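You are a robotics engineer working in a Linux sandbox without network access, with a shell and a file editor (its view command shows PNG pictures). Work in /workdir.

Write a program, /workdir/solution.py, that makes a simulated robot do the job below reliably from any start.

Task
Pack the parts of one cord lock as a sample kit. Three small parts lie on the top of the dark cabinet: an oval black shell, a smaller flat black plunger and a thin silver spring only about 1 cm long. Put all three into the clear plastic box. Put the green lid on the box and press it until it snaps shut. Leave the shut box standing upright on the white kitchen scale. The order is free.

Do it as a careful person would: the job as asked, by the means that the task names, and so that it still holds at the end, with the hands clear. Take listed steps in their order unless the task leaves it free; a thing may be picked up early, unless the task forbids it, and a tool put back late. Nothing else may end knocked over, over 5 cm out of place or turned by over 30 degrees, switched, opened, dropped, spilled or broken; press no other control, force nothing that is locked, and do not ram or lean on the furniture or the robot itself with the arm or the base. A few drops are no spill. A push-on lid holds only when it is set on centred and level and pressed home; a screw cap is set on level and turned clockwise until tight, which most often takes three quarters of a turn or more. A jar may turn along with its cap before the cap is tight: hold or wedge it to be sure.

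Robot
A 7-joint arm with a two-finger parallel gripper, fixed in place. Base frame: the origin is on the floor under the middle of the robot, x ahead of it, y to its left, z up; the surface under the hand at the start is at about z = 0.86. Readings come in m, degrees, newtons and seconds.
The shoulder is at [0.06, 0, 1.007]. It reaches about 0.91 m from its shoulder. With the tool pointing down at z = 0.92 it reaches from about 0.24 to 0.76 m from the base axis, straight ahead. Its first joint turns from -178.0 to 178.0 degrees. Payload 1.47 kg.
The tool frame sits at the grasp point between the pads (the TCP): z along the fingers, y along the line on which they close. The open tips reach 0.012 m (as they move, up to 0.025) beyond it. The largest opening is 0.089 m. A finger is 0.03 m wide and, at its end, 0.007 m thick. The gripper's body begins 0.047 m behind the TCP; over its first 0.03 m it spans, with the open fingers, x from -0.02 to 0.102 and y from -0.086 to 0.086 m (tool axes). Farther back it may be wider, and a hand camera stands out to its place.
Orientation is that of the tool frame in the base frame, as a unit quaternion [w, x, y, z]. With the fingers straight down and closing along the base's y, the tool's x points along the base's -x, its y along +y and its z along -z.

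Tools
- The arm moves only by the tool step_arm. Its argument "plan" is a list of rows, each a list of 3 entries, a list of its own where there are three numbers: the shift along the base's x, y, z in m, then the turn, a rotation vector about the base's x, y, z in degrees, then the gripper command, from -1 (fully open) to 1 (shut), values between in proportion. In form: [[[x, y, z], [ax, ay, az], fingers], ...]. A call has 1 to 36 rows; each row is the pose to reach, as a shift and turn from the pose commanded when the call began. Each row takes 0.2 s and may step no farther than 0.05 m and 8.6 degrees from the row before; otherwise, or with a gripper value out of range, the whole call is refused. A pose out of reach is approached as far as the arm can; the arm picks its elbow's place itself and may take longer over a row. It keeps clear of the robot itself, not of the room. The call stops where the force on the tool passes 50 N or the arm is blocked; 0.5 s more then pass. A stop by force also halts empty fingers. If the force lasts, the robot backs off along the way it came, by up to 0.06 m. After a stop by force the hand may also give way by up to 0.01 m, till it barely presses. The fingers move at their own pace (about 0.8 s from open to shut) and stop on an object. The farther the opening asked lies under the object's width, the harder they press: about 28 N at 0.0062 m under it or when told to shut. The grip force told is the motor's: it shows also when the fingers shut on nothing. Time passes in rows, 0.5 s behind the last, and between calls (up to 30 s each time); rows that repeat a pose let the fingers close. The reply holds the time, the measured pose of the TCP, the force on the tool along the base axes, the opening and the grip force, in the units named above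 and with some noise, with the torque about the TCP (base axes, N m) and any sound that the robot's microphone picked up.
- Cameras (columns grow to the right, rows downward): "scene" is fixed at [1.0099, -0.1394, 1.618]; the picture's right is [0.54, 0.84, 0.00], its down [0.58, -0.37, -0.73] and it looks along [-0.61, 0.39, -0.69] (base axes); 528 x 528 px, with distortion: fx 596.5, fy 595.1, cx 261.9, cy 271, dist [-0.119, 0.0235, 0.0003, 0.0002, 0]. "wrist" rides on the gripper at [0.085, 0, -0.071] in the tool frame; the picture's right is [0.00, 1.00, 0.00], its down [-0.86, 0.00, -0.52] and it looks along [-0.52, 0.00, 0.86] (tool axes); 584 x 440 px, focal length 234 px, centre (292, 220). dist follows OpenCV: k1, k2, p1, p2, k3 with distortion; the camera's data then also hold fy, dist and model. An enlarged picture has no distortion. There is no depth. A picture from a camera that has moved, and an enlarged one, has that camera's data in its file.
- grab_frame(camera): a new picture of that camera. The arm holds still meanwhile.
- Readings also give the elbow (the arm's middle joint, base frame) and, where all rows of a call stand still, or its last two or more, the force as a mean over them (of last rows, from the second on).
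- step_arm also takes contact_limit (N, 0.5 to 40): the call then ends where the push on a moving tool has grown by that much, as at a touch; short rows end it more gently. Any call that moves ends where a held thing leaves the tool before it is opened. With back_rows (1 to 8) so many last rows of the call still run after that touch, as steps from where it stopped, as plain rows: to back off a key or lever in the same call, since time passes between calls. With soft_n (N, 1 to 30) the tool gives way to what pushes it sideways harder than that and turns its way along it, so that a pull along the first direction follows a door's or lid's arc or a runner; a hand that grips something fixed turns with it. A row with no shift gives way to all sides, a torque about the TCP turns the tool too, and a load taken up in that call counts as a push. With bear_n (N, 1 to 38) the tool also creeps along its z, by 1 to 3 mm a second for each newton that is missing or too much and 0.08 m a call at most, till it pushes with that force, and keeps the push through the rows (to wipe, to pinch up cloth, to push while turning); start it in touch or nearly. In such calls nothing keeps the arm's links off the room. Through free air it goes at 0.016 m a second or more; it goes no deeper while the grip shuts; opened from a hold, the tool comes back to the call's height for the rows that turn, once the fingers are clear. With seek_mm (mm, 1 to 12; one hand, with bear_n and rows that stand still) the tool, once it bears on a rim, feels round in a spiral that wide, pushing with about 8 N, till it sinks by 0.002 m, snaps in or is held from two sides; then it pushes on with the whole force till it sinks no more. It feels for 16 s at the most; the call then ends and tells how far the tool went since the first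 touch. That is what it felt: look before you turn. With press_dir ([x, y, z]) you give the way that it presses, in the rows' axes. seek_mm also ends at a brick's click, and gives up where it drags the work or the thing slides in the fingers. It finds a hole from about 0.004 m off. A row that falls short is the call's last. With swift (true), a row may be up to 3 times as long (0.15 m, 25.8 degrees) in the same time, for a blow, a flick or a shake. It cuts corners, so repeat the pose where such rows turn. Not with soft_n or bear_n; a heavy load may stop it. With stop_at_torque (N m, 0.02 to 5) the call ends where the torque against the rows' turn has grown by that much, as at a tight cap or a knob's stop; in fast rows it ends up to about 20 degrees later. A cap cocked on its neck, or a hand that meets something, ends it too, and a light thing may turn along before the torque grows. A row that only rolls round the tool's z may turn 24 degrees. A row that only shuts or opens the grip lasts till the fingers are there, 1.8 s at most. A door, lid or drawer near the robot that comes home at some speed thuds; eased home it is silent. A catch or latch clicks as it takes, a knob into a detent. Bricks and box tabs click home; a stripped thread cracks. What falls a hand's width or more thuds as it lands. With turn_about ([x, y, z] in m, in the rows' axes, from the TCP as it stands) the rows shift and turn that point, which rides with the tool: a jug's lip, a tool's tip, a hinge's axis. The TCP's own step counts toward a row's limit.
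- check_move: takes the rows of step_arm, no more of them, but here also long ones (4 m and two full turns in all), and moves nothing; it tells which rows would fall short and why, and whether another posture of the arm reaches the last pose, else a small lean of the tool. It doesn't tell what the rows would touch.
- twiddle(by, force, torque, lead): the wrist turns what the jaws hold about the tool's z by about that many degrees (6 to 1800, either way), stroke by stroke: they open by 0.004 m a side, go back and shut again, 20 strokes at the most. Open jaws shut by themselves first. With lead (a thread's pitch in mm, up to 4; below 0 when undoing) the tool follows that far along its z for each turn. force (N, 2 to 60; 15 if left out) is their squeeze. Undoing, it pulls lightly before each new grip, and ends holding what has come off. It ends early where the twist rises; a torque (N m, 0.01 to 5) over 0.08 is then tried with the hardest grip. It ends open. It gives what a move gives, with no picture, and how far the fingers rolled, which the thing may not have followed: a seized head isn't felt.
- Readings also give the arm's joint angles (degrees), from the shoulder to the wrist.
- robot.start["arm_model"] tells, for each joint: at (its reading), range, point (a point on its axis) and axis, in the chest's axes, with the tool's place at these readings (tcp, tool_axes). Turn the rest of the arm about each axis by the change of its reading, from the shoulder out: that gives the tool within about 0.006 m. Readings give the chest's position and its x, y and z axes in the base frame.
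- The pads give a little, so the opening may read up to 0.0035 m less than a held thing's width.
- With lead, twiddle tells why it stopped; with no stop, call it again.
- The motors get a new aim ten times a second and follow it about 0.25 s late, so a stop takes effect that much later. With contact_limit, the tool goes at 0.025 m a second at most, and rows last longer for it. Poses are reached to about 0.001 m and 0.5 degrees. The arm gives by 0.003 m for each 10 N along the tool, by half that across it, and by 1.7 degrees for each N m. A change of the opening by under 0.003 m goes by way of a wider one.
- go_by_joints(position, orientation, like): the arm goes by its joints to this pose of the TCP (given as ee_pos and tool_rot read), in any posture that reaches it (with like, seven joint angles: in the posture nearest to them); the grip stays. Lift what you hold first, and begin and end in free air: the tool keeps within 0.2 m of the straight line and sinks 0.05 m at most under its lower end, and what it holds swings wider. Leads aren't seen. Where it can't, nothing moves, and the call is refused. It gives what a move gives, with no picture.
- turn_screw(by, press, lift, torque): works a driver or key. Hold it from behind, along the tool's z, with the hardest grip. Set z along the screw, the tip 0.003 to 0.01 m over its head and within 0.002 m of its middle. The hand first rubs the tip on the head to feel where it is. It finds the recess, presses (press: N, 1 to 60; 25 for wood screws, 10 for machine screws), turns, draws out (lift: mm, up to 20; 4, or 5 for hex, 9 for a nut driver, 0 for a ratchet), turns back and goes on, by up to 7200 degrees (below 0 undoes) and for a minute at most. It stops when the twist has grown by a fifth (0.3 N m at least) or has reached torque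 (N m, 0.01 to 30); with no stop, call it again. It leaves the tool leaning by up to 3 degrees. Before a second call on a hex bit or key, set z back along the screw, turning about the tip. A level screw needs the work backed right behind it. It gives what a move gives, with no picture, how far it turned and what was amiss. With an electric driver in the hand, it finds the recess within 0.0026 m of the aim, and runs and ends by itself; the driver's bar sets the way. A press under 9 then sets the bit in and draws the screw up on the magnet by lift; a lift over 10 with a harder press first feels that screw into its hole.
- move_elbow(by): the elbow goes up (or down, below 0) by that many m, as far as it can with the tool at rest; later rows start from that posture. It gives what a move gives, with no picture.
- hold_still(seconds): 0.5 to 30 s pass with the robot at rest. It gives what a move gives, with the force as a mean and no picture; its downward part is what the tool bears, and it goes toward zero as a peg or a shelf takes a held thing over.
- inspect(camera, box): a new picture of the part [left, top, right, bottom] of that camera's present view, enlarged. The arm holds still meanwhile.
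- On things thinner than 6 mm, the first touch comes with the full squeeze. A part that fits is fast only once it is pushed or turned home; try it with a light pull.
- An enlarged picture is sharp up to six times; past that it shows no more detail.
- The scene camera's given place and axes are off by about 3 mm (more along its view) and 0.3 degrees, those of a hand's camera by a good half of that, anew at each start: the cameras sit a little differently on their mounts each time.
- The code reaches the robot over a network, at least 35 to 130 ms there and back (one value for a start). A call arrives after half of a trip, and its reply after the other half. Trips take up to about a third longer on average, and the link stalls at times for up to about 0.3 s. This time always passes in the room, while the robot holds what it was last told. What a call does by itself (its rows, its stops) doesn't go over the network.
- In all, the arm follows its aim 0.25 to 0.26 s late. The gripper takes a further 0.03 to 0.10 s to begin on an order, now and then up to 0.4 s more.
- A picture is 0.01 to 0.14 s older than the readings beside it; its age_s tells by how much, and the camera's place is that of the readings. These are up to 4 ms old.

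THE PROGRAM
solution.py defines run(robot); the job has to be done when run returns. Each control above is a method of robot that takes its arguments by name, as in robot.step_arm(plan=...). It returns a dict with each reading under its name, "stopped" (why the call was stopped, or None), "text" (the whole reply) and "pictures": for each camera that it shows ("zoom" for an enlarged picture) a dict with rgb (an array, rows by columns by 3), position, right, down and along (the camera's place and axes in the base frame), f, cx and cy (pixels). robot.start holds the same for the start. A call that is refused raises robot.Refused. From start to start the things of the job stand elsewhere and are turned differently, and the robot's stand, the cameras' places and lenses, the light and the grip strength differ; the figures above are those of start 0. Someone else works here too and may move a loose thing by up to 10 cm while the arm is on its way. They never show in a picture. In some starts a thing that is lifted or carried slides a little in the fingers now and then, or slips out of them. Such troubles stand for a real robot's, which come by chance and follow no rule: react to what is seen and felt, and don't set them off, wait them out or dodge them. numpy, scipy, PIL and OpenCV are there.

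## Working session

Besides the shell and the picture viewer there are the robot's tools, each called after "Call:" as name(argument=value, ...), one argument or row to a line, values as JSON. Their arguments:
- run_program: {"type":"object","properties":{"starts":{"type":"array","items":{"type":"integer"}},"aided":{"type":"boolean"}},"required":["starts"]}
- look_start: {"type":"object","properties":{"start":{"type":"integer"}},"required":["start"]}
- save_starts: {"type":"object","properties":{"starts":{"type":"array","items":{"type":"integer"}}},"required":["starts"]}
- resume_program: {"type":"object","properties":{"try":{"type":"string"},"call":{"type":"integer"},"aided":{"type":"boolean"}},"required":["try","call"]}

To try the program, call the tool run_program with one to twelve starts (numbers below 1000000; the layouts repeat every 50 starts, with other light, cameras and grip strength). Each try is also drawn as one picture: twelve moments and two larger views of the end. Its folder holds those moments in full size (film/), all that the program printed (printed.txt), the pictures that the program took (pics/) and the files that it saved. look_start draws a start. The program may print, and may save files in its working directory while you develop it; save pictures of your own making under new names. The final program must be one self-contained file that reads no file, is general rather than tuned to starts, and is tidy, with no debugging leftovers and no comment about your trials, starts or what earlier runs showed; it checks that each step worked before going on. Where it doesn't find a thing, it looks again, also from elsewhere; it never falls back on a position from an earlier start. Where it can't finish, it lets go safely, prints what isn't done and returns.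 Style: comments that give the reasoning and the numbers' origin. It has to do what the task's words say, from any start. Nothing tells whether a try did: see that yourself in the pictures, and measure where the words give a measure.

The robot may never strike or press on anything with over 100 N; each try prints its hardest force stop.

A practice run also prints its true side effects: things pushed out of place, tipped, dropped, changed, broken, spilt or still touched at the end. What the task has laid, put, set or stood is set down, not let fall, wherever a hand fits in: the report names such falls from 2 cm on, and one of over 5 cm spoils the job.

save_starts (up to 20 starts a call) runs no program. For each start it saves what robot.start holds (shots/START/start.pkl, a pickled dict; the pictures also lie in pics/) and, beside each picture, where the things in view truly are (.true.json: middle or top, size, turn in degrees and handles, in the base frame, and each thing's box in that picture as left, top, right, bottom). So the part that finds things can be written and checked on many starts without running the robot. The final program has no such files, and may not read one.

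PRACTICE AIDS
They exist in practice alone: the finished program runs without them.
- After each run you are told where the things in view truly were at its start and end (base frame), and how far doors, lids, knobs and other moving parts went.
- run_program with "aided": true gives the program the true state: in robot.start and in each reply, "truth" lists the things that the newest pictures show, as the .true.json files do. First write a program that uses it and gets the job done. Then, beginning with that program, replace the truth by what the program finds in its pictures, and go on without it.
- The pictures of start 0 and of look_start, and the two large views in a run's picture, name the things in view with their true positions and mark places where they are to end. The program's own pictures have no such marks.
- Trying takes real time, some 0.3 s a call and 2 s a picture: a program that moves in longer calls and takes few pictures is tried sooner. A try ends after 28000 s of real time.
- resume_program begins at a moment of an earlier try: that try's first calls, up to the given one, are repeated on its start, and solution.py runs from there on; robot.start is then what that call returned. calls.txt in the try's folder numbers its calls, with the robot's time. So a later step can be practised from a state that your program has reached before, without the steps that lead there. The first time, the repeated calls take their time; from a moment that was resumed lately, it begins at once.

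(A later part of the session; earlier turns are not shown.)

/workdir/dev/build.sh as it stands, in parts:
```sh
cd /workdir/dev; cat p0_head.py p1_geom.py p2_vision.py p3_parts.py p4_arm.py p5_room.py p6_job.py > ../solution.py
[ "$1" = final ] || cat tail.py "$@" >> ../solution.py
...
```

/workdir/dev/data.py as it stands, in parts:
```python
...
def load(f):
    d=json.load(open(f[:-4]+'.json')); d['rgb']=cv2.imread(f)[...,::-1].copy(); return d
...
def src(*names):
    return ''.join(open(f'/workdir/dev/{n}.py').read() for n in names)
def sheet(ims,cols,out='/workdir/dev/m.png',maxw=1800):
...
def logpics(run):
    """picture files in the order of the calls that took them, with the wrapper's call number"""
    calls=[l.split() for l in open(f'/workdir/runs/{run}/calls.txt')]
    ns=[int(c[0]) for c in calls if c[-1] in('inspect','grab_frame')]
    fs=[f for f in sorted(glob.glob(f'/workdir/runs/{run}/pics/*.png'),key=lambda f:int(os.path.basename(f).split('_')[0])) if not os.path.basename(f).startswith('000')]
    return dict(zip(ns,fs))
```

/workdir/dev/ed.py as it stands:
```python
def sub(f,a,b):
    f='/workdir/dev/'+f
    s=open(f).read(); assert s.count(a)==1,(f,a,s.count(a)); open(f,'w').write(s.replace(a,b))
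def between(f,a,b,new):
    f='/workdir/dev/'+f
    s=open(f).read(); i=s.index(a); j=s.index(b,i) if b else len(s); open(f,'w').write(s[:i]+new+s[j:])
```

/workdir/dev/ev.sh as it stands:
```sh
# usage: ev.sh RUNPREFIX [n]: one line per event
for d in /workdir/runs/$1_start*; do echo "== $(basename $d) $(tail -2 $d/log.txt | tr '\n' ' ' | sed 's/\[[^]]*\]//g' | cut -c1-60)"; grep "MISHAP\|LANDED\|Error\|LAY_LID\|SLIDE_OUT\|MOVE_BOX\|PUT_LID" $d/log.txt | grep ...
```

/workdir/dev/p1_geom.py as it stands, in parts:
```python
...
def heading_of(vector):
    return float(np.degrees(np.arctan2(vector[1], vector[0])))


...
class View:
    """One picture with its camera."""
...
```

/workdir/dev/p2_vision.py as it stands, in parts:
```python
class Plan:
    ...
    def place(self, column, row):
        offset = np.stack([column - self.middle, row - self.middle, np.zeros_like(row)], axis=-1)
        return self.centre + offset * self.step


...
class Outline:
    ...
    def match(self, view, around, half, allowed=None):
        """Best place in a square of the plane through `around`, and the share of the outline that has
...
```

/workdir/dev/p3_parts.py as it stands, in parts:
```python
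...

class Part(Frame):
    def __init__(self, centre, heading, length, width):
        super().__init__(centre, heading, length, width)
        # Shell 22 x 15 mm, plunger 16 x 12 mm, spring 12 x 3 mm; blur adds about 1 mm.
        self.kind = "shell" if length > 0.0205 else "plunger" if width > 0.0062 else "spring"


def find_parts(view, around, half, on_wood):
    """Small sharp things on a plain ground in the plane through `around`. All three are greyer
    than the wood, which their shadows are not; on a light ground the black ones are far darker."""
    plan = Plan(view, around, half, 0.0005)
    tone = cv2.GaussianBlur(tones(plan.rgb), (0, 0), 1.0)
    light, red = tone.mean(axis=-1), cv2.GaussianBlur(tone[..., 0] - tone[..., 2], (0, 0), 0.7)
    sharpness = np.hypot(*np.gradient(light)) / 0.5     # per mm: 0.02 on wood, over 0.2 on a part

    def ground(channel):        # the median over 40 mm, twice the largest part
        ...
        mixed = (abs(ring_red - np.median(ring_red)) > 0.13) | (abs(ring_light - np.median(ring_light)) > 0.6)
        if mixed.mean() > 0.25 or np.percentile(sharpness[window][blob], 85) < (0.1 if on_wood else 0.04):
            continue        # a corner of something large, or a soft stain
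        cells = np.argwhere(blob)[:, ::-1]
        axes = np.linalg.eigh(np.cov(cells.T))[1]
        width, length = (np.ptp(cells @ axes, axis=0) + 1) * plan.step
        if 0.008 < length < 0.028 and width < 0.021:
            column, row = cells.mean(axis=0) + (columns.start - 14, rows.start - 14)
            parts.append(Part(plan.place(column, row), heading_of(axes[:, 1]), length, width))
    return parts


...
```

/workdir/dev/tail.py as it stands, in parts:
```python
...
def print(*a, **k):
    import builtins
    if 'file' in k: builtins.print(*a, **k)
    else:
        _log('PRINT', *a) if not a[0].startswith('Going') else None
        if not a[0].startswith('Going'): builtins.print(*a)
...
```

Call:
run_program(
  starts=[15,33,34,35,36,37,38,39],
  aided=true,
)

```text
start 15: the program ran to its end; ended at 726 s after 396 calls; force stops 0; side effects: none; picture: runs/049_start15/film.png
truly, at the start (base frame, m): cord lock shell middle [0.513, 0.243, 0.863], turned 162.0 degrees; spare lidded box middle [0.602, 0.602, 0.89], turned 177.0 degrees; cord lock plunger middle [0.428, 0.346, 0.862], turned -32.0 degrees; kitchen scale pan top [0.398, 0.608, 0.878], turned 0.0 degrees; kitchen scale tare button middle [0.453, 0.504, 0.879], slid to -0.0 (shut 0.0, open 0.002); kitchen scale middle [0.398, 0.59, 0.869], turned 0.0 degrees; lid middle [0.708, 0.3, 0.878], turned 90.0 degrees
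truly, at the end (base frame, m): cord lock shell middle [0.302, 0.649, 0.868], turned 60.0 degrees; spare lidded box middle [0.398, 0.618, 0.908], turned -178.0 degrees; cord lock plunger middle [0.422, 0.608, 0.884], turned 91.0 degrees; small spring middle [0.397, 0.616, 0.883], turned -87.0 degrees; kitchen scale pan top [0.398, 0.608, 0.878], turned 0.0 degrees; kitchen scale middle [0.398, 0.59, 0.869], turned 0.0 degrees; kitchen scale tare button middle [0.453, 0.504, 0.879], slid to -0.0 (shut 0.0, open 0.002); lid middle [0.564, 0.338, 0.878], turned 90.0 degrees
truly, parts that move: kitchen scale tare button slides from 0 (shut) to 2 (open) mm: -0 at the start, -0 to -0 on the way, -0 at the end; left cabinet drawer slides from 0 (shut) to 320 (open) mm: 0 at the start, 0 to 0 on the way, 0 at the end; middle cabinet drawer slides from 0 (shut) to 320 (open) mm: 0 at the start, 0 to 0 on the way, 0 at the end; right cabinet drawer slides from 0 (shut) to 320 (open) mm: 0 at the start, 0 to 0 on the way, 0 at the end
Not done: the shell is not in the box; the lid is not shut.

start 33: the program ran to its end; ended at 430 s after 198 calls; force stops 0; side effects: none; picture: runs/049_start33/film.png
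truly, at the start (base frame, m): cord lock shell middle [0.487, 0.21, 0.863], turned 76.0 degrees; spare lidded box middle [0.482, 0.558, 0.89], turned 114.0 degrees; cord lock plunger middle [0.391, 0.316, 0.862], turned -107.0 degrees; kitchen scale pan top [0.29, 0.558, 0.878], turned 0.0 degrees; kitchen scale middle [0.29, 0.54, 0.869], turned 0.0 degrees; kitchen scale tare button middle [0.345, 0.454, 0.879], slid to -0.0 (shut 0.0, open 0.002)
truly, at the end (base frame, m): cord lock shell middle [0.317, 0.524, 0.89], turned -78.0 degrees; spare lidded box middle [0.295, 0.536, 0.908], turned 0.0 degrees; cord lock plunger middle [0.332, 0.549, 0.884], turned -155.0 degrees; small spring middle [0.295, 0.534, 0.883], turned 89.0 degrees; kitchen scale pan top [0.29, 0.558, 0.878], turned 0.0 degrees; kitchen scale tare button middle [0.345, 0.454, 0.879], slid to -0.0 (shut 0.0, open 0.002); kitchen scale middle [0.29, 0.54, 0.869], turned 0.0 degrees; lid middle [0.6, 0.25, 0.878], turned 90.0 degrees
truly, parts that move: kitchen scale tare button slides from 0 (shut) to 2 (open) mm: -0 at the start, -0 to -0 on the way, -0 at the end; left cabinet drawer slides from 0 (shut) to 320 (open) mm: 0 at the start, 0 to 0 on the way, 0 at the end

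start 34: the program ran to its end; ended at 274 s after 155 calls; force stops 0; side effects: none; picture: runs/049_start34/film.png
truly, at the start (base frame, m): cord lock shell middle [0.523, 0.481, 0.863], turned 45.0 degrees; spare lidded box middle [0.601, 0.586, 0.89], turned 88.0 degrees; cord lock plunger middle [0.291, 0.326, 0.862], turned -41.0 degrees; kitchen scale pan top [0.397, 0.558, 0.878], turned 0.0 degrees
truly, at the end (base frame, m): cord lock shell middle [0.523, 0.481, 0.863], turned 45.0 degrees; spare lidded box middle [0.394, 0.542, 0.908], turned -2.0 degrees; cord lock plunger middle [0.476, 0.512, 0.88], turned -104.0 degrees; small spring middle [0.499, 0.551, 0.861], turned -89.0 degrees; kitchen scale pan top [0.397, 0.558, 0.878], turned 0.0 degrees; kitchen scale tare button middle [0.452, 0.454, 0.879], slid to -0.0 (shut 0.0, open 0.002); kitchen scale middle [0.397, 0.54, 0.869], turned 0.0 degrees; left cabinet drawer middle [0.376, 0.332, 0.735], slid to 0.0 (shut 0.0, open 0.32); lid middle [0.707, 0.25, 0.878], turned 90.0 degrees; middle cabinet drawer middle [0.67, 0.332, 0.735], slid to 0.0 (shut 0.0, open 0.32)
truly, parts that move: kitchen scale tare button slides from 0 (shut) to 2 (open) mm: -0 at the start, -0 to -0 on the way, -0 at the end; left cabinet drawer slides from 0 (shut) to 320 (open) mm: 0 at the start, 0 to 0 on the way, 0 at the end; middle cabinet drawer slides from 0 (shut) to 320 (open) mm: 0 at the start, 0 to 0 on the way, 0 at the end
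Not done: the spring is not in the box; the shell is not in the box; the plunger is not in the box; the lid is not shut.

start 35: the program ran to its end; ended at 304 s after 145 calls; force stops 0; side effects: none; picture: runs/049_start35/film.png
truly, at the start (base frame, m): cord lock shell middle [0.339, 0.279, 0.863], turned -151.0 degrees; spare lidded box middle [0.442, 0.239, 0.89], turned 88.0 degrees; cord lock plunger middle [0.531, 0.385, 0.862], turned -86.0 degrees; kitchen scale pan top [0.278, 0.508, 0.878], turned 0.0 degrees; kitchen scale middle [0.278, 0.49, 0.869], turned 0.0 degrees; kitchen scale tare button middle [0.333, 0.404, 0.879], slid to -0.0 (shut 0.0, open 0.002)
truly, at the end (base frame, m): cord lock shell middle [0.284, 0.466, 0.885], turned 139.0 degrees; spare lidded box middle [0.276, 0.489, 0.908], turned 0.0 degrees; cord lock plunger middle [0.3, 0.485, 0.884], turned 91.0 degrees; small spring middle [0.316, 0.495, 0.883], turned 89.0 degrees; kitchen scale pan top [0.278, 0.508, 0.878], turned 0.0 degrees; kitchen scale middle [0.278, 0.49, 0.869], turned 0.0 degrees; kitchen scale tare button middle [0.333, 0.404, 0.879], slid to -0.0 (shut 0.0, open 0.002); left cabinet drawer middle [0.376, 0.283, 0.735], slid to 0.0 (shut 0.0, open 0.32); lid middle [0.588, 0.2, 0.878], turned 90.0 degrees
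truly, parts that move: kitchen scale tare button slides from 0 (shut) to 2 (open) mm: -0 at the start, -0 to -0 on the way, -0 at the end; left cabinet drawer slides from 0 (shut) to 320 (open) mm: 0 at the start, 0 to 0 on the way, 0 at the end; middle cabinet drawer slides from 0 (shut) to 320 (open) mm: 0 at the start, 0 to 0 on the way, 0 at the end

start 36: the program ran to its end; ended at 1173 s after 646 calls; force stops 0; side effects: none; picture: runs/049_start36/film.png
truly, at the start (base frame, m): cord lock shell middle [0.374, 0.191, 0.863], turned 70.0 degrees; spare lidded box middle [0.626, 0.273, 0.89], turned 104.0 degrees; cord lock plunger middle [0.367, 0.166, 0.862], turned 118.0 degrees; kitchen scale pan top [0.448, 0.508, 0.878], turned 0.0 degrees
truly, at the end (base frame, m): cord lock shell middle [0.426, 0.488, 0.89], turned 179.0 degrees; spare lidded box middle [0.448, 0.491, 0.908], turned 0.0 degrees; cord lock plunger middle [0.475, 0.489, 0.884], turned -169.0 degrees; kitchen scale tare button middle [0.503, 0.404, 0.879], slid to -0.0 (shut 0.0, open 0.002); kitchen scale middle [0.448, 0.49, 0.869], turned 0.0 degrees; lid middle [0.615, 0.237, 0.878], turned 90.0 degrees; middle cabinet drawer middle [0.72, 0.283, 0.735], slid to 0.0 (shut 0.0, open 0.32); left cabinet drawer middle [0.426, 0.283, 0.735], slid to 0.0 (shut 0.0, open 0.32)
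truly, parts that move: kitchen scale tare button slides from 0 (shut) to 2 (open) mm: -0 at the start, -0 to -0 on the way, -0 at the end; left cabinet drawer slides from 0 (shut) to 320 (open) mm: 0 at the start, 0 to 0 on the way, 0 at the end; middle cabinet drawer slides from 0 (shut) to 320 (open) mm: 0 at the start, 0 to 0 on the way, 0 at the end; right cabinet drawer slides from 0 (shut) to 320 (open) mm: 0 at the start, 0 to 0 on the way, 0 at the end
Not done: the spring is not in the box; the lid is not shut.

start 37: the program ran to its end; ended at 1057 s after 606 calls; force stops 0; side effects: none; picture: runs/049_start37/film.png
truly, at the start (base frame, m): cord lock shell middle [0.569, -0.183, 0.863], turned 83.0 degrees; spare lidded box middle [0.828, 0.032, 0.89], turned -175.0 degrees; kitchen scale pan top [0.71, 0.187, 0.878], turned -45.0 degrees
truly, at the end (base frame, m): cord lock shell middle [0.674, 0.188, 0.885], turned 17.0 degrees; spare lidded box middle [0.695, 0.172, 0.908], turned 136.0 degrees; cord lock plunger middle [0.762, -0.027, 0.866], turned -72.0 degrees; kitchen scale pan top [0.71, 0.187, 0.878], turned -45.0 degrees; lid middle [0.63, -0.071, 0.878], turned -45.0 degrees; kitchen scale tare button middle [0.675, 0.074, 0.879], slid to -0.0 (shut 0.0, open 0.002); middle cabinet drawer middle [0.78, -0.239, 0.735], slid to 0.0 (shut 0.0, open 0.32); kitchen scale middle [0.697, 0.174, 0.869], turned -45.0 degrees; mug middle [1.056, -0.429, 0.907], turned 45.0 degrees; left cabinet drawer middle [0.572, -0.031, 0.735], slid to 0.0 (shut 0.0, open 0.32)
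truly, parts that move: kitchen scale tare button slides from 0 (shut) to 2 (open) mm: -0 at the start, -0 to -0 on the way, -0 at the end; left cabinet drawer slides from 0 (shut) to 320 (open) mm: 0 at the start, 0 to 0 on the way, 0 at the end; middle cabinet drawer slides from 0 (shut) to 320 (open) mm: 0 at the start, 0 to 0 on the way, 0 at the end; right cabinet drawer slides from 0 (shut) to 320 (open) mm: 0 at the start, 0 to 0 on the way, 0 at the end
Not done: the plunger is not in the box; the lid is not shut.

start 38: the program ran to its end; ended at 1139 s after 644 calls; force stops 0; side effects: none; picture: runs/049_start38/film.png
truly, at the start (base frame, m): cord lock shell middle [0.416, 0.341, 0.863], turned -28.0 degrees; spare lidded box middle [0.547, 0.536, 0.89], turned -173.0 degrees; cord lock plunger middle [0.32, 0.291, 0.862], turned -160.0 degrees; kitchen scale pan top [0.351, 0.558, 0.878], turned 0.0 degrees; kitchen scale tare button middle [0.406, 0.454, 0.879], slid to -0.0 (shut 0.0, open 0.002); kitchen scale middle [0.351, 0.54, 0.869], turned 0.0 degrees; left cabinet drawer middle [0.376, 0.332, 0.735], slid to 0.0 (shut 0.0, open 0.32); lid middle [0.661, 0.25, 0.878], turned 90.0 degrees
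truly, at the end (base frame, m): cord lock shell middle [0.329, 0.543, 0.885], turned 84.0 degrees; spare lidded box middle [0.354, 0.537, 0.908], turned -180.0 degrees; cord lock plunger middle [0.441, 0.536, 0.862], turned 93.0 degrees; kitchen scale pan top [0.351, 0.558, 0.878], turned 0.0 degrees; lid middle [0.477, 0.317, 0.878], turned 0.0 degrees; kitchen scale tare button middle [0.406, 0.454, 0.879], slid to -0.0 (shut 0.0, open 0.002); middle cabinet drawer middle [0.67, 0.332, 0.735], slid to 0.0 (shut 0.0, open 0.32); kitchen scale middle [0.351, 0.54, 0.869], turned 0.0 degrees
truly, parts that move: kitchen scale tare button slides from 0 (shut) to 2 (open) mm: -0 at the start, -0 to -0 on the way, -0 at the end; left cabinet drawer slides from 0 (shut) to 320 (open) mm: 0 at the start, 0 to 0 on the way, 0 at the end; middle cabinet drawer slides from 0 (shut) to 320 (open) mm: 0 at the start, 0 to 0 on the way, 0 at the end; right cabinet drawer slides from 0 (shut) to 320 (open) mm: 0 at the start, 0 to 0 on the way, 0 at the end
Not done: the plunger is not in the box; the lid is not shut.

start 39: the program ran to its end; ended at 451 s after 218 calls; force stops 0; side effects: none; picture: runs/049_start39/film.png
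truly, at the start (base frame, m): cord lock shell middle [0.37, 0.198, 0.863], turned -44.0 degrees; spare lidded box middle [0.701, -0.138, 0.89], turned 112.0 degrees; cord lock plunger middle [0.336, 0.076, 0.862], turned 160.0 degrees; kitchen scale pan top [0.658, 0.22, 0.878], turned -90.0 degrees; kitchen scale tare button middle [0.554, 0.165, 0.879], slid to -0.0 (shut 0.0, open 0.002); kitchen scale middle [0.64, 0.22, 0.869], turned -90.0 degrees; lid middle [0.35, -0.09, 0.878], turned 0.0 degrees
truly, at the end (base frame, m): cord lock shell middle [0.64, 0.242, 0.885], turned -5.0 degrees; spare lidded box middle [0.638, 0.218, 0.908], turned 90.0 degrees; cord lock plunger middle [0.629, 0.192, 0.884], turned 134.0 degrees; small spring middle [0.648, 0.276, 0.883], turned 173.0 degrees; kitchen scale pan top [0.658, 0.22, 0.878], turned -90.0 degrees; kitchen scale tare button middle [0.554, 0.165, 0.879], slid to -0.0 (shut 0.0, open 0.002); kitchen scale middle [0.64, 0.22, 0.869], turned -90.0 degrees; left cabinet drawer middle [0.432, 0.224, 0.735], slid to 0.0 (shut 0.0, open 0.32); lid middle [0.35, -0.09, 0.878], turned 0.0 degrees; middle cabinet drawer middle [0.432, -0.07, 0.735], slid to 0.0 (shut 0.0, open 0.32)
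truly, parts that move: kitchen scale tare button slides from 0 (shut) to 2 (open) mm: -0 at the start, -0 to -0 on the way, -0 at the end; left cabinet drawer slides from 0 (shut) to 320 (open) mm: 0 at the start, 0 to 0 on the way, 0 at the end; middle cabinet drawer slides from 0 (shut) to 320 (open) mm: 0 at the start, 0 to 0 on the way, 0 at the end; right cabinet drawer slides from 0 (shut) to 320 (open) mm: 0 at the start, 0 to 0 on the way, 0 at the end
```

```bash
cd /workdir && bash dev/ev.sh 049 700; for s in 15 33 34 35 36 37 38 39; do grep -h INJECT runs/049_start$s/log.txt | awk '{printf "%s@%s/z%s ", substr($(NF-5),1,2), $(NF-4), $NF}'; echo; done
```

```text
== 049_start15    grip 0.0885 -> 0.0887  PRINT Not done: the shell is not i
11 MOVE_BOX ; 31 SLIDE_OUT spring; 49 vspring tilt 45 [ 126. -118.]; 65 vspring tilt 33 [133. -67.]; 85 vshell tilt 0 [-180. -30.]; 111 vplunger tilt 0 [ 99. -126.]; 147 vplunger tilt 0 [158. -31.]; 220 ASIDE ; 280 ! a part was not found; 325 vshell tilt 89 [-96. 42.]; 338 SLIDE_OUT shell; 338 ! the shell is out of reach; (+12 repeats)
== 049_start33  PRINT Packed  END 
11 MOVE_BOX ; 36 vspring tilt 7 [101. 23.]; 56 vplunger tilt 0 [107. -98.]; 76 vshell tilt 0 [123. -57.]; 102 vplunger tilt 0 [40. -6.]; 124 vshell tilt 90 [ 23. -28.]; 140 SLIDE_OUT spring; 159 vspring tilt 119 [102. 36.]; (+1 repeats)
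== 049_start34    grip 0.0885 -> 0.0888  PRINT Not done: the spring is not 
11 MOVE_BOX ; 36 vplunger tilt 180 [ 97. -148.]; 56 vspring tilt 180 [101. -11.]; 76 vplunger tilt 180 [ 78. -50.]; 97 SLIDE_OUT spring; 97 ! the spring is out of reach; (+12 repeats)
== 049_start35  PRINT Packed  END 
11 MOVE_BOX ; 36 vspring tilt 0 [ 36. -13.]; 52 vshell tilt 0 [193. -94.]; 76 vshell tilt 180 [ 5. -42.]; 100 vplunger tilt 0 [120. -27.]; 120 vplunger tilt 180 [113. 57.]; 
== 049_start36    grip 0.0885 -> 0.0888  PRINT Not done: the spring is not 
11 MOVE_BOX ; 17 ! row 5: slip; 48 vshell tilt 90 [ -50. -201.]; 66 vplunger tilt 180 [ 102. -159.]; 87 vshell tilt 90 [-105. -19.]; 116 vspring tilt 131 [ 112. -137.]; 137 vspring tilt 32 [ 75. -40.]; 157 vplunger tilt 180 [117. -52.]; 252 ASIDE ; 314 ! a part was not found; (+7 repeats)
== 049_start37    grip 0.0885 -> 0.0888  PRINT Not done: the plunger is not
11 MOVE_BOX ; 13 ! the box has been moved; 42 vspring tilt 45 [ 125. -115.]; 63 vshell tilt 0 [138. -37.]; 90 vspring tilt 78 [121. -86.]; 130 vshell tilt 180 [101. -87.]; 200 ASIDE ; 237 vplunger tilt 90 [ 187. -113.]; 298 ! a part was not found; (+7 repeats)
== 049_start38    grip 0.0885 -> 0.0889  PRINT Not done: the plunger is not
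11 MOVE_BOX ; 36 vspring tilt 0 [113. -91.]; 54 vplunger tilt 180 [ 90. -21.]; 74 vshell tilt 180 [ 113. -171.]; 102 vspring tilt 135 [110. -37.]; 120 vshell tilt 0 [ 163. -171.]; 133 SLIDE_OUT spring; 137 ! the spring could not be slid out; 234 ASIDE ; 300 ! a part was not found; (+7 repeats)
== 049_start39  PRINT Packed  END 
11 MOVE_BOX ; 36 vplunger tilt 0 [ 119. -185.]; 56 vshell tilt 0 [ -51. -185.]; 74 vplunger tilt 180 [109. -15.]; 102 vshell tilt 0 [-157. -10.]; 122 vspring tilt 45 [-111. -112.]; 134 ! nohold spring; 157 SLIDE_OUT spring; 175 vspring tilt 0 [-59. -9.]; (+1 repeats)
sp@0.161/z0.9818 sp@0.129/z0.9849 sh@0.102/z0.983 pl@0.155/z0.9476 pl@0.077/z0.9846 sh@0.058/z0.9841 
sp@0.083/z0.9832 pl@0.131/z0.9816 sh@0.131/z0.9827 pl@0.037/z0.9842 sh@0.058/z0.9837 sp@0.071/z1.0072 
pl@0.145/z0.9518 sp@0.087/z0.9838 pl@0.042/z0.9841 
sp@0.052/z0.982 sh@0.132/z0.9831 sh@0.087/z0.9826 pl@0.082/z0.9837 pl@0.047/z0.9837 
sh@0.159/z0.9236 pl@0.156/z0.9232 sh@0.062/z0.9842 sp@0.146/z0.9532 sp@0.050/z0.9833 pl@0.040/z0.9842 
sp@0.154/z0.9836 sh@0.133/z0.9828 sp@0.147/z0.9821 sh@0.134/z0.9847 pl@0.163/z0.9286 
sp@0.115/z0.9839 pl@0.058/z0.9831 sh@0.182/z0.9501 sp@0.058/z0.9835 sh@0.183/z0.9517 
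pl@0.167/z0.9253 sh@0.154/z0.9517 pl@0.064/z0.9835 sh@0.090/z0.9832 sp@0.119/z0.9831 sp@0.036/z0.9835 
```

```bash
cd /workdir/dev && python - <<'EOF'
from data import *
ims=[]
p=logpics('048_start24')
for n in [k for k in sorted(p) if 77<=k<=86][:4]: ims.append(cv2.resize(load(p[n])['rgb'],(584,440)))
p=logpics('048_start32')
for n in [k for k in sorted(p) if 124<=k<=134][-2:]: ims.append(cv2.resize(load(p[n])['rgb'],(584,440)))
sheet(ims,3)
EOF
sed -n '/^\[116/,/^\[16[0-2]/p' ../runs/048_start32/log.txt | grep -v "match\|lid 0.00\|box\|scale" | cut -c1-140 | head -24
```

```text
[116 223.2] LANDED lid [0.569, 0.382, 0.868] yaw 1.0 tilt 180 from pan [ 173. -126.]
[116 223.2] MISHAP the arm stopped in row 0: the held thing left the tool
[116 223.2] LET_GO 
[117 227.7] MISHAP the fingers do not hold the load
[118 229.2]   grip 0.0101 -> 0.01
[121 234.5]   refine lid 0.92 (0.5684,0.3817,0.8764) h0.5 170.0x98.0  err along -0.6 across -0.3 yaw -0.5 tilt 180 z [0.86, 0.877]
[121 234.5]   refine lid 0.94 (0.5684,0.3817,0.8764) h0.5 170.0x98.0  err along -0.6 across -0.3 yaw -0.5 tilt 180 z [0.86, 0.877]
[121 234.5]   refine lid 0.27 (0.5541,0.3769,0.8922) h0.5 170.0x98.0  err along -15.0 across -4.9 yaw -0.5 tilt 180 z [0.86, 0.877]
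[121 234.5]   refine lid 0.77 (0.5673,0.3816,0.8815) h0.5 170.0x98.0  err along -1.7 across -1.6 yaw -0.5 tilt 180 z [0.86, 0.877]
[121 234.5]   refine lid 0.75 (0.5677,0.3783,0.8814) h0.5 170.0x98.0  err along -1.3 across 1.4 yaw -0.5 tilt 180 z [0.86, 0.877]
[123 236.8]   refine lid 0.94 (0.5679,0.3818,0.8760) h0.4 170.0x98.0  err along -1.1 across -0.2 yaw -0.6 tilt 180 z [0.86, 0.877]
[123 236.8]   refine lid 0.84 (0.5679,0.3818,0.8758) h-179.7 170.0x98.0  err along 1.1 across 0.2 yaw -0.7 tilt 180 z [0.86, 0.877]
[123 236.8]   refine lid 0.84 (0.5679,0.3818,0.8758) h0.3 170.0x98.0  err along -1.1 across -0.2 yaw -0.7 tilt 180 z [0.86, 0.877]
[123 236.8]   refine lid 0.84 (0.5679,0.3819,0.8758) h-179.6 170.0x98.0  err along 1.1 across 0.2 yaw -0.6 tilt 180 z [0.86, 0.877]
[123 236.8]   refine lid 0.86 (0.5681,0.3815,0.8758) h0.4 170.0x98.0  err along -1.0 across -0.2 yaw -0.6 tilt 180 z [0.86, 0.877]
[125 240.0] FETCH_LID 
[129 246.4]   refine lid 0.84 (0.5677,0.3818,0.8758) h0.4 170.0x98.0  err along -1.3 across -0.2 yaw -0.6 tilt 180 z [0.86, 0.877]
[129 246.4]   refine lid 0.32 (0.5801,0.3737,0.9274) h-179.8 170.0x98.0  err along -11.0 across 8.4 yaw -0.8 tilt 180 z [0.86, 0.877]
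[129 246.4]   refine lid 0.33 (0.5539,0.3793,0.8914) h0.5 170.0x98.0  err along -15.2 across -2.6 yaw -0.5 tilt 180 z [0.86, 0.877]
[129 246.4]   refine lid 0.84 (0.5677,0.3819,0.8758) h0.4 170.0x98.0  err along -1.3 across -0.2 yaw -0.6 tilt 180 z [0.86, 0.877]
[129 246.4]   refine lid 0.84 (0.5677,0.3819,0.8758) h-179.6 170.0x98.0  err along 1.3 across 0.2 yaw -0.6 tilt 180 z [0.86, 0.877]
[131 250.0]   CHECK lid
[131 250.0]   refine lid 0.84 (0.5682,0.3821,0.8765) h0.4 170.0x98.0  err along -0.8 across 0.1 yaw -0.6 tilt 180 z [0.86, 0.877]
[132 256.4]   feel -8.6 xy err 0.8 at (0.5672,0.3400,0.8912) h0.5 p-0.2 r-0.3 w 0.0301
```

View /workdir/dev/m.png

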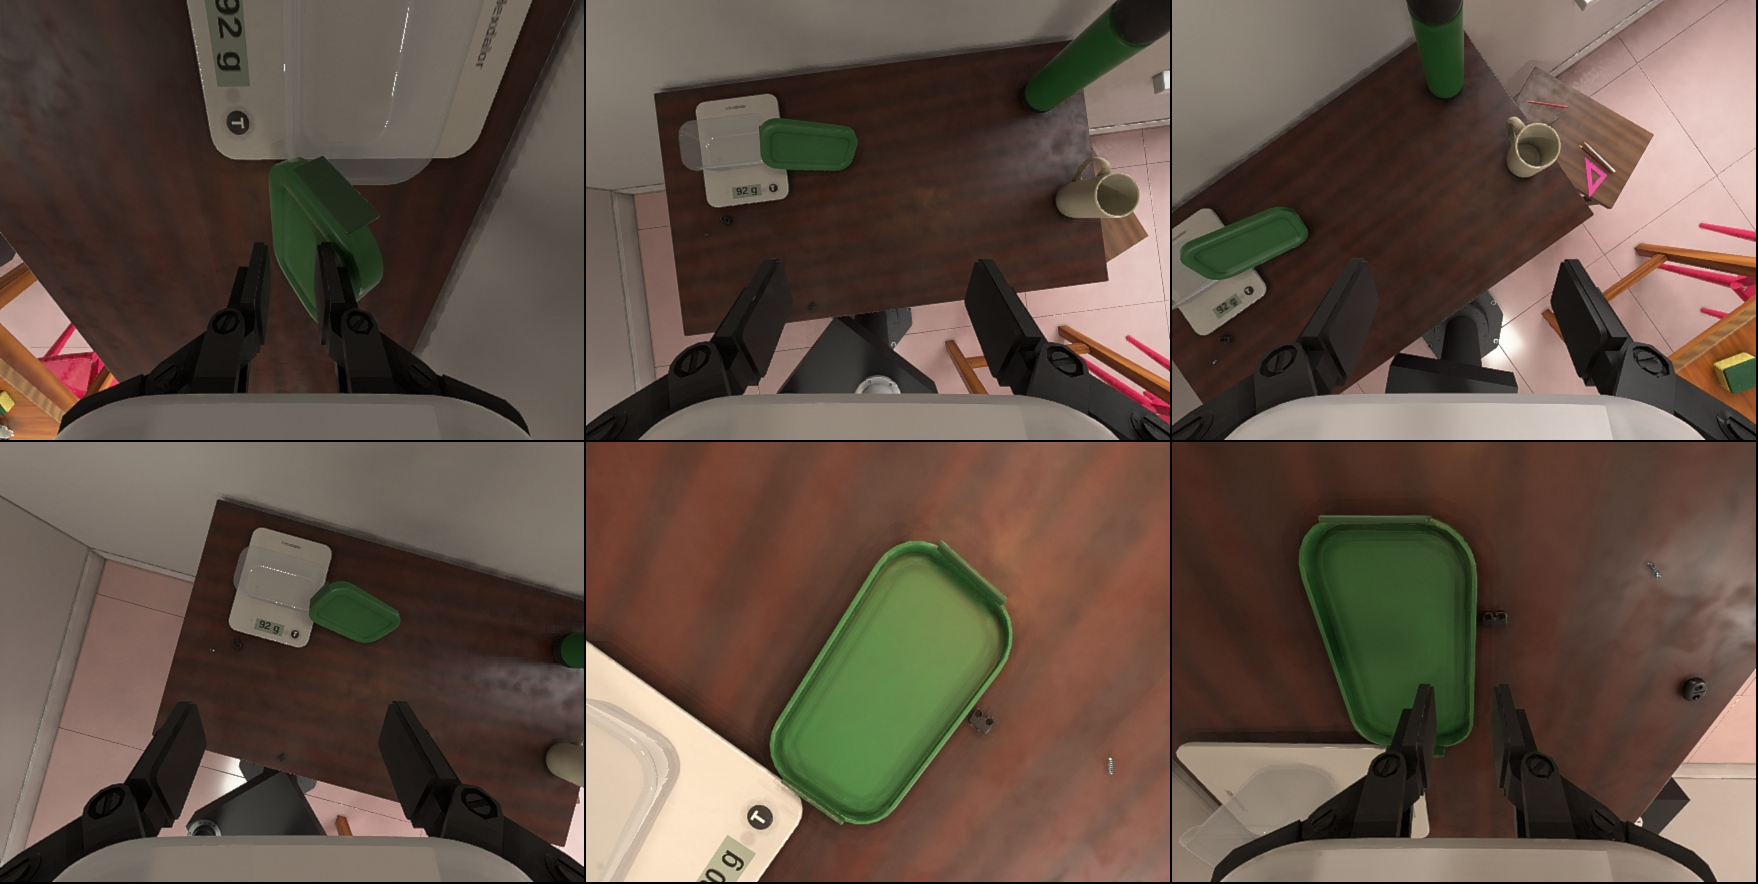

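```bash
cd /workdir/dev && cat truth.py | head -30; ls ../shots | tr '\n' ' '; head -30 t_reach.py
```

```text
import sys,json,glob,pickle; sys.path.insert(0,'/workdir/dev')
from data import *
exec(src('p0_head','p1_geom','p2_vision','p3_parts','p4_arm','p5_room','p6_job'))
def layout(n):
    T={}
    for f in glob.glob(f'/workdir/shots/{n}/**/*.true.json',recursive=True):
        d=json.load(open(f)); 
        for t in (d if isinstance(d,list) else d.get('things',d.get('truth'))): T[t['name']]=t
    return T
if __name__=='__main__':
    print(glob.glob('/workdir/shots/5/*/*')); T=layout(5); print(T.keys()); print(T.get('kitchen scale pan'))
0 1 10 11 12 13 14 15 16 17 18 19 2 20 21 22 23 24 25 26 27 28 29 3 30 31 32 33 34 35 36 37 38 39 4 5 6 7 8 9 from truth import *
def slack(pose):
    offset = pose.world([0, 0, -0.247]) - SHOULDER
    along = offset @ pose.R[:, 2]; aside = np.sqrt(offset @ offset - along ** 2)
    return 0.639-np.hypot(along, aside - 0.076)
rows=[]
for n in range(40):
    T=layout(n); p=T.get('kitchen scale pan')
    if not p: rows.append((9,n)); continue
    pan=Frame(p['top'],p['yaw'],0.146,0.14)
    def best(xs,ys,turns,offs):
        return max(slack(RimGrip(s,0.001,0,o).pose(Frame(pan.world(x,y)+UP*(BOX_RIM+LID_SEAT),pan.heading+t),e).shifted(UP*0.026)) for x in xs for y in ys for t in turns for o in offs for s in(1,-1) for e in (0,180))
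    rows.append((best([0],[-0.02],[0],[0]),n,flat_distance(pan.centre,SHOULDER),wrap(azimuth(pan.centre)-pan.heading-90),best([0],[-0.035],[0],[0]),best([0,.012,-.012],[-0.035],[0],[0]),best([0,.012,-.012],[-0.035],[0,15,-15],[0]),best([0,.012,-.012],[-0.035],[0],[0,.02,-.02])))
for r in sorted(rows)[:10]: print(r[1],*[f'{x*1000:.0f}' for x in (r[2],r[0],*r[4:])],f'ang {r[3]:.0f}')
print([r[1] for r in rows if r[0]==9])
far=[]
for n in range(40):
    T=layout(n); far.append((n,*[round(flat_distance(np.array(T[k]['centre']),SHOULDER),2) if k in T else 0 for k in ('spare lidded box','lid','cord lock shell','cord lock plunger')]))
for i in (1,2,3,4): print(sorted([(f[i],f[0]) for f in far])[::-1][:6])
```

```bash
cd /workdir && sed -n '/LANDED plunger/,$p' runs/049_start37/log.txt | grep "parts \[" | head -3 | cut -c1-200;  sed -n '/^\[325/,$p' runs/049_start15/log.txt | grep "parts \[" | head -2 | cut -c1-200; sed -n '/^\[ 48/,/^\[ 90/p' runs/049_start36/log.txt | grep "parts \[.*shell" | head -4 | cut -c1-200; echo; grep -h "parts \[" runs/049_start*/log.txt runs/032_start*/log.txt | grep -o "\[spring[^]]*\]" | awk '{split($4,a,"x"); e=($7<0?-$7:$7)+($9<0?-$9:$9); k=(e<8&&$5=="err")?"true":"false"; print k, int(a[1]), int(a[2])}' | sort | uniq -c | awk '{printf "%s:%sx%s(%s) ", $2,$3,$4,$1}'; ls dev/t_*.py
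```

```text
[254 488.8]   parts [spring (0.7628,-0.0256,0.8630) h105.6 16.6x4.3 err along -207.5 across -15.6 yaw -]
[258 497.3]   parts [spring (0.7652,-0.0279,0.8630) h112.7 16.7x4.7 err along -210.8 across 8.8 yaw -23]
[274 523.5]   parts [spring (0.7628,-0.0252,0.8630) h105.7 17.7x4.8 err along -207.1 across -15.4 yaw -]
[336 643.0]   parts [shell (0.2995,0.6517,0.8630) h62.3 22.9x8.1 err along 1.2 across 3.5 yaw 2.3 ti]
[338 646.2]   parts [shell (0.3006,0.6501,0.8630) h62.1 22.0x7.7 err along 0.4 across 1.8 yaw 2.1 ti]
[ 77 168.5]   parts [shell (0.3992,0.3112,0.8630) h138.5 22.5x10.0 err along -0.9 across -2.4 yaw -5.5]
[ 79 171.8]   parts [shell (0.3981,0.3094,0.8630) h142.5 22.1x8.0 err along -1.2 across -0.2 yaw -1.5]

false:15x5(1) false:16x4(6) false:16x5(2) false:17x4(6) true:12x3(15) true:12x4(1) true:12x5(1) true:13x3(27) true:13x4(27) true:13x5(5) true:14x4(3) true:14x5(3) dev/t_box.py
dev/t_box2.py
dev/t_cab.py
dev/t_cab2.py
dev/t_cab3.py
dev/t_cab4.py
dev/t_cab5.py
dev/t_cam.py
dev/t_coil.py
dev/t_far.py
dev/t_hid.py
dev/t_hue.py
dev/t_hull.py
dev/t_in.py
dev/t_in2.py
dev/t_in3.py
dev/t_in4.py
dev/t_in5.py
dev/t_meas.py
dev/t_miss.py
dev/t_out.py
dev/t_part.py
dev/t_reach.py
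dev/t_ref.py
dev/t_s.py
dev/t_sc.py
dev/t_sc2.py
dev/t_shape.py
```

```bash
cd /workdir/dev && python - <<'EOF'
from ed import *
between('p3_parts.py','class Part(','def find_parts','''class Part(Frame):
    def __init__(self, centre, heading, length, width, dark):
        super().__init__(centre, heading, length, width)
        # Shell 22 x 15 mm, plunger 16 x 12 mm (4 mm on edge), spring 12 x 3 mm; blur adds about 1 mm.
        plunger = width > 0.0062 or (dark and length > 0.0153)
        self.kind = "shell" if length > 0.0205 else "plunger" if plunger else "spring"


''')
sub('p3_parts.py','''            parts.append(Part(plan.place(column, row), heading_of(axes[:, 1]), length, width))''',
'''            dark = light[window][blob].mean() < np.median(ring_light) + 0.2
            parts.append(Part(plan.place(column, row), heading_of(axes[:, 1]), length, width, dark))''')
EOF
cat > t_dark.py <<'EOF'
from truth import *
import re
s=src('p3_parts').replace("            dark = light[window][blob].mean()","            L.append((round(length*1000), round(width*1000), round(light[window][blob].mean()-np.median(ring_light),2)))\n            dark = light[window][blob].mean()")
exec(s); L=[]
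for run,ns in (('049_start37',(254,258,274)),('049_start15',(336,338))):
    p=logpics(run)
    for n in ns:
        v=View(load(p[n])); ray=v.axes[2]+ (v.width/2-v.cx)/v.f*v.axes[0]+(v.height/2-v.cy)/v.f*v.axes[1]; c=v.position+ray*(0.863-v.position[2])/ray[2]
        L=[]; find_parts(v,c,0.2,True); print(run,n,L)
out={}
for d in sorted(glob.glob('/workdir/runs/032_start*'))+sorted(glob.glob('/workdir/runs/049_start3[3-9]')):
    run=os.path.basename(d); p=logpics(run); k=0
    for l in open(d+'/log.txt'):
        m=re.match(r'\[ *(\d+).*parts .*\[plunger \(([^)]*)\)',l)
        if m and int(m[1]) in p and k<2:
            k+=1; L=[]; find_parts(View(load(p[int(m[1])])),np.array(eval(m[2])),0.03,True); out.setdefault(run[4:],[]).extend(x[2] for x in L if 15<=x[0]<=19)
print(out)
EOF
python t_dark.py
```

```text
049_start37 254 [(17, 4, np.float32(-0.03))]
049_start37 258 [(17, 5, np.float32(-0.19))]
049_start37 274 [(18, 5, np.float32(0.02))]
049_start15 336 [(23, 8, np.float32(0.24))]
049_start15 338 [(22, 8, np.float32(0.15))]
{'start12': [np.float32(-0.23), np.float32(-0.24)], 'start15': [np.float32(-0.19), np.float32(-0.24)], 'start17': [np.float32(-0.2), np.float32(-0.21)], 'start18': [np.float32(-0.18), np.float32(-0.28)], 'start19': [np.float32(-0.24), np.float32(-0.26)], 'start2': [np.float32(-0.22), np.float32(-0.27)], 'start20': [np.float32(-0.28), np.float32(-0.34)], 'start21': [np.float32(-0.29), np.float32(-0.3)], 'start22': [np.float32(-0.23), np.float32(-0.3)], 'start4': [np.float32(-0.2), np.float32(-0.26)], 'start5': [np.float32(-0.14), np.float32(-0.2)], 'start33': [np.float32(-0.22), np.float32(-0.28)], 'start34': [np.float32(-0.28), np.float32(-0.28)], 'start35': [np.float32(-0.17), np.float32(-0.21)], 'start36': [np.float32(-0.27), np.float32(-0.24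), np.float32(-0.34)], 'start37': [np.float32(-0.15), np.float32(-0.22)], 'start38': [np.float32(-0.19), np.float32(-0.25)], 'start39': [np.float32(-0.26), np.float32(-0.3)]}
```

```bash
cd /workdir/dev && ls && wc -l p*.py tail.py && cat build.sh && cat p0_head.py p1_geom.py
```

```text
bak
build.sh
collect.py
data.py
e1.py
e10.py
e11.py
e12.py
e13.py
e14.py
e2.py
e3.py
e4.py
e5.py
e6.py
e7.py
e8.py
e9.py
ed.py
ev.sh
lib0.py
lidstat.sh
m.png
m2.png
mont.py
ortho0.py
p0_head.py
p1_geom.py
p2_vision.py
p3_parts.py
p4_arm.py
p5_room.py
p6_job.py
rough.py
s0.png
s1.png
sheet.py
sum.sh
t_box.py
t_box2.py
t_cab.py
t_cab2.py
t_cab3.py
t_cab4.py
t_cab5.py
t_cam.py
t_coil.py
t_dark.py
t_far.py
t_hid.py
t_hue.py
t_hull.py
t_in.py
t_in2.py
t_in3.py
t_in4.py
t_in5.py
t_meas.py
t_miss.py
t_out.py
t_part.py
t_reach.py
t_ref.py
t_s.py
t_sc.py
t_sc2.py
t_shape.py
tail.py
truth.py
w0.png
x_box.py
x_carry.py
x_drop.py
x_droplid.py
x_droppart.py
x_hull.py
x_lid.py
x_push.py
x_slide.py
x_spr.py
   17 p0_head.py
  102 p1_geom.py
  215 p2_vision.py
   64 p3_parts.py
  116 p4_arm.py
  351 p5_room.py
  438 p6_job.py
   80 tail.py
 1383 total
cd /workdir/dev; cat p0_head.py p1_geom.py p2_vision.py p3_parts.py p4_arm.py p5_room.py p6_job.py > ../solution.py
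[ "$1" = final ] || cat tail.py "$@" >> ../solution.py
python -c "import ast;ast.parse(open('/workdir/solution.py').read())"
import collections
import contextlib
import itertools

import cv2
import numpy as np
from scipy import fft, ndimage, optimize, spatial
from scipy.spatial.transform import Rotation

# ------------------------------------------------------------------ robot and things
UP = np.array([0.0, 0.0, 1.0])
SHOULDER = np.array([0.06, 0.0, 1.007])
TABLE_Z = 0.86          # the task's figure for the cabinet top; every descent ends by touch
FULL_OPEN = 0.0885      # opening at gripper command -1
TIP = 0.025             # reach of the tips beyond the TCP at openings under 0.035
CAMERA = np.array([0.085, 0.0, -0.071])     # wrist camera in the tool frame
CAMERA_LEAN = 31.2      # it looks this many degrees towards the fingers


class Mishap(Exception):
    """A step did not work; the job goes on from a fresh look."""


# ------------------------------------------------------------------ geometry
def wrap(angle, period=360.0):
    return (angle + period / 2) % period - period / 2


def unit(heading):
    return np.array([np.cos(np.radians(heading)), np.sin(np.radians(heading)), 0.0])


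def heading_of(vector):
    return float(np.degrees(np.arctan2(vector[1], vector[0])))


def azimuth(point):
    return heading_of(point - SHOULDER)


def at_height(point, z):
    return np.array([point[0], point[1], z])


def flat_distance(a, b):
    return float(np.hypot(a[0] - b[0], a[1] - b[1]))


class Pose:
    """A tool pose. With the fingers down, heading is the way to the camera (the tool's x);
    pitch then swings the fingers towards the camera's side, roll towards the tool's y."""

    def __init__(self, p, heading, pitch=0.0, roll=0.0):
        self.p, self.heading, self.pitch, self.roll = np.array(p, float), heading, pitch, roll
        down = np.column_stack([unit(heading), unit(heading - 90), -UP])
        self.R = down @ Rotation.from_euler("YX", [pitch, -roll], degrees=True).as_matrix()

    @staticmethod
    def from_reading(reply):
        w, x, y, z = reply["tool_rot"]
        matrix = np.diag([1, -1, -1]) @ Rotation.from_quat([x, y, z, w]).as_matrix()
        yaw, pitch, roll = Rotation.from_matrix(matrix).as_euler("ZYX", degrees=True)
        return Pose(reply["ee_pos"], -yaw, pitch, -roll)

    def at(self, p):
        return Pose(p, self.heading, self.pitch, self.roll)

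    def shifted(self, shift):
        return self.at(self.p + shift)

    def blend(self, other, f):
        return Pose(self.p + f * (other.p - self.p), self.heading + f * (other.heading - self.heading),
                    self.pitch + f * (other.pitch - self.pitch), self.roll + f * (other.roll - self.roll))

    def turn_to(self, other):
        return Rotation.from_matrix(other.R @ self.R.T).as_rotvec(degrees=True)

    def world(self, points):
        return self.p + np.asarray(points) @ self.R.T

    def local(self, points):
        return (np.asarray(points) - self.p) @ self.R


class View:
    """One picture with its camera."""

    def __init__(self, picture):
        self.rgb = np.ascontiguousarray(picture["rgb"])
        self.height, self.width = self.rgb.shape[:2]
        self.position = np.array(picture["position"], float)
        self.axes = np.array([picture["right"], picture["down"], picture["along"]], float)
        self.f, self.fy = picture["f"], picture.get("fy", picture["f"])
        self.cx, self.cy = picture["cx"], picture["cy"]
        self.dist = picture.get("dist")

    def project(self, points):
        """Pixel of each point; far outside the picture for points behind the camera."""
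        q = (np.asarray(points) - self.position) @ self.axes.T
        depth = np.maximum(q[..., 2], 1e-3)
        x, y = q[..., 0] / depth, q[..., 1] / depth
        if self.dist is not None:
            k1, k2, p1, p2, k3 = self.dist
            r2 = np.minimum(x * x + y * y, 1.0)     # the polynomial folds back outside the field of view
            k = 1 + r2 * (k1 + r2 * (k2 + r2 * k3))
            x, y = (x * k + 2 * p1 * x * y + p2 * (r2 + 2 * x * x),
                    y * k + 2 * p2 * x * y + p1 * (r2 + 2 * y * y))
        return self.f * x + self.cx, self.fy * y + self.cy

    def sample(self, points, step=0.0):
        """Colours at the points, smoothed for a grid of that step, and which points are in the picture."""
        u, v = self.project(points)
        rgb = self.rgb.astype("f4")
        pixels = step * self.f / np.linalg.norm(points.reshape(-1, 3).mean(axis=0) - self.position)
        if pixels > 1.2:
            rgb = cv2.GaussianBlur(rgb, (0, 0), 0.4 * pixels)
        flat = [np.clip(c, -9, 9999).reshape(len(c), -1).astype("f4") for c in (u, v)]
        colours = cv2.remap(rgb, *flat, cv2.INTER_LINEAR, borderMode=cv2.BORDER_REPLICATE)
        return colours.reshape(points.shape), (u > 0) & (u < self.width - 1) & (v > 0) & (v < self.height - 1)
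```

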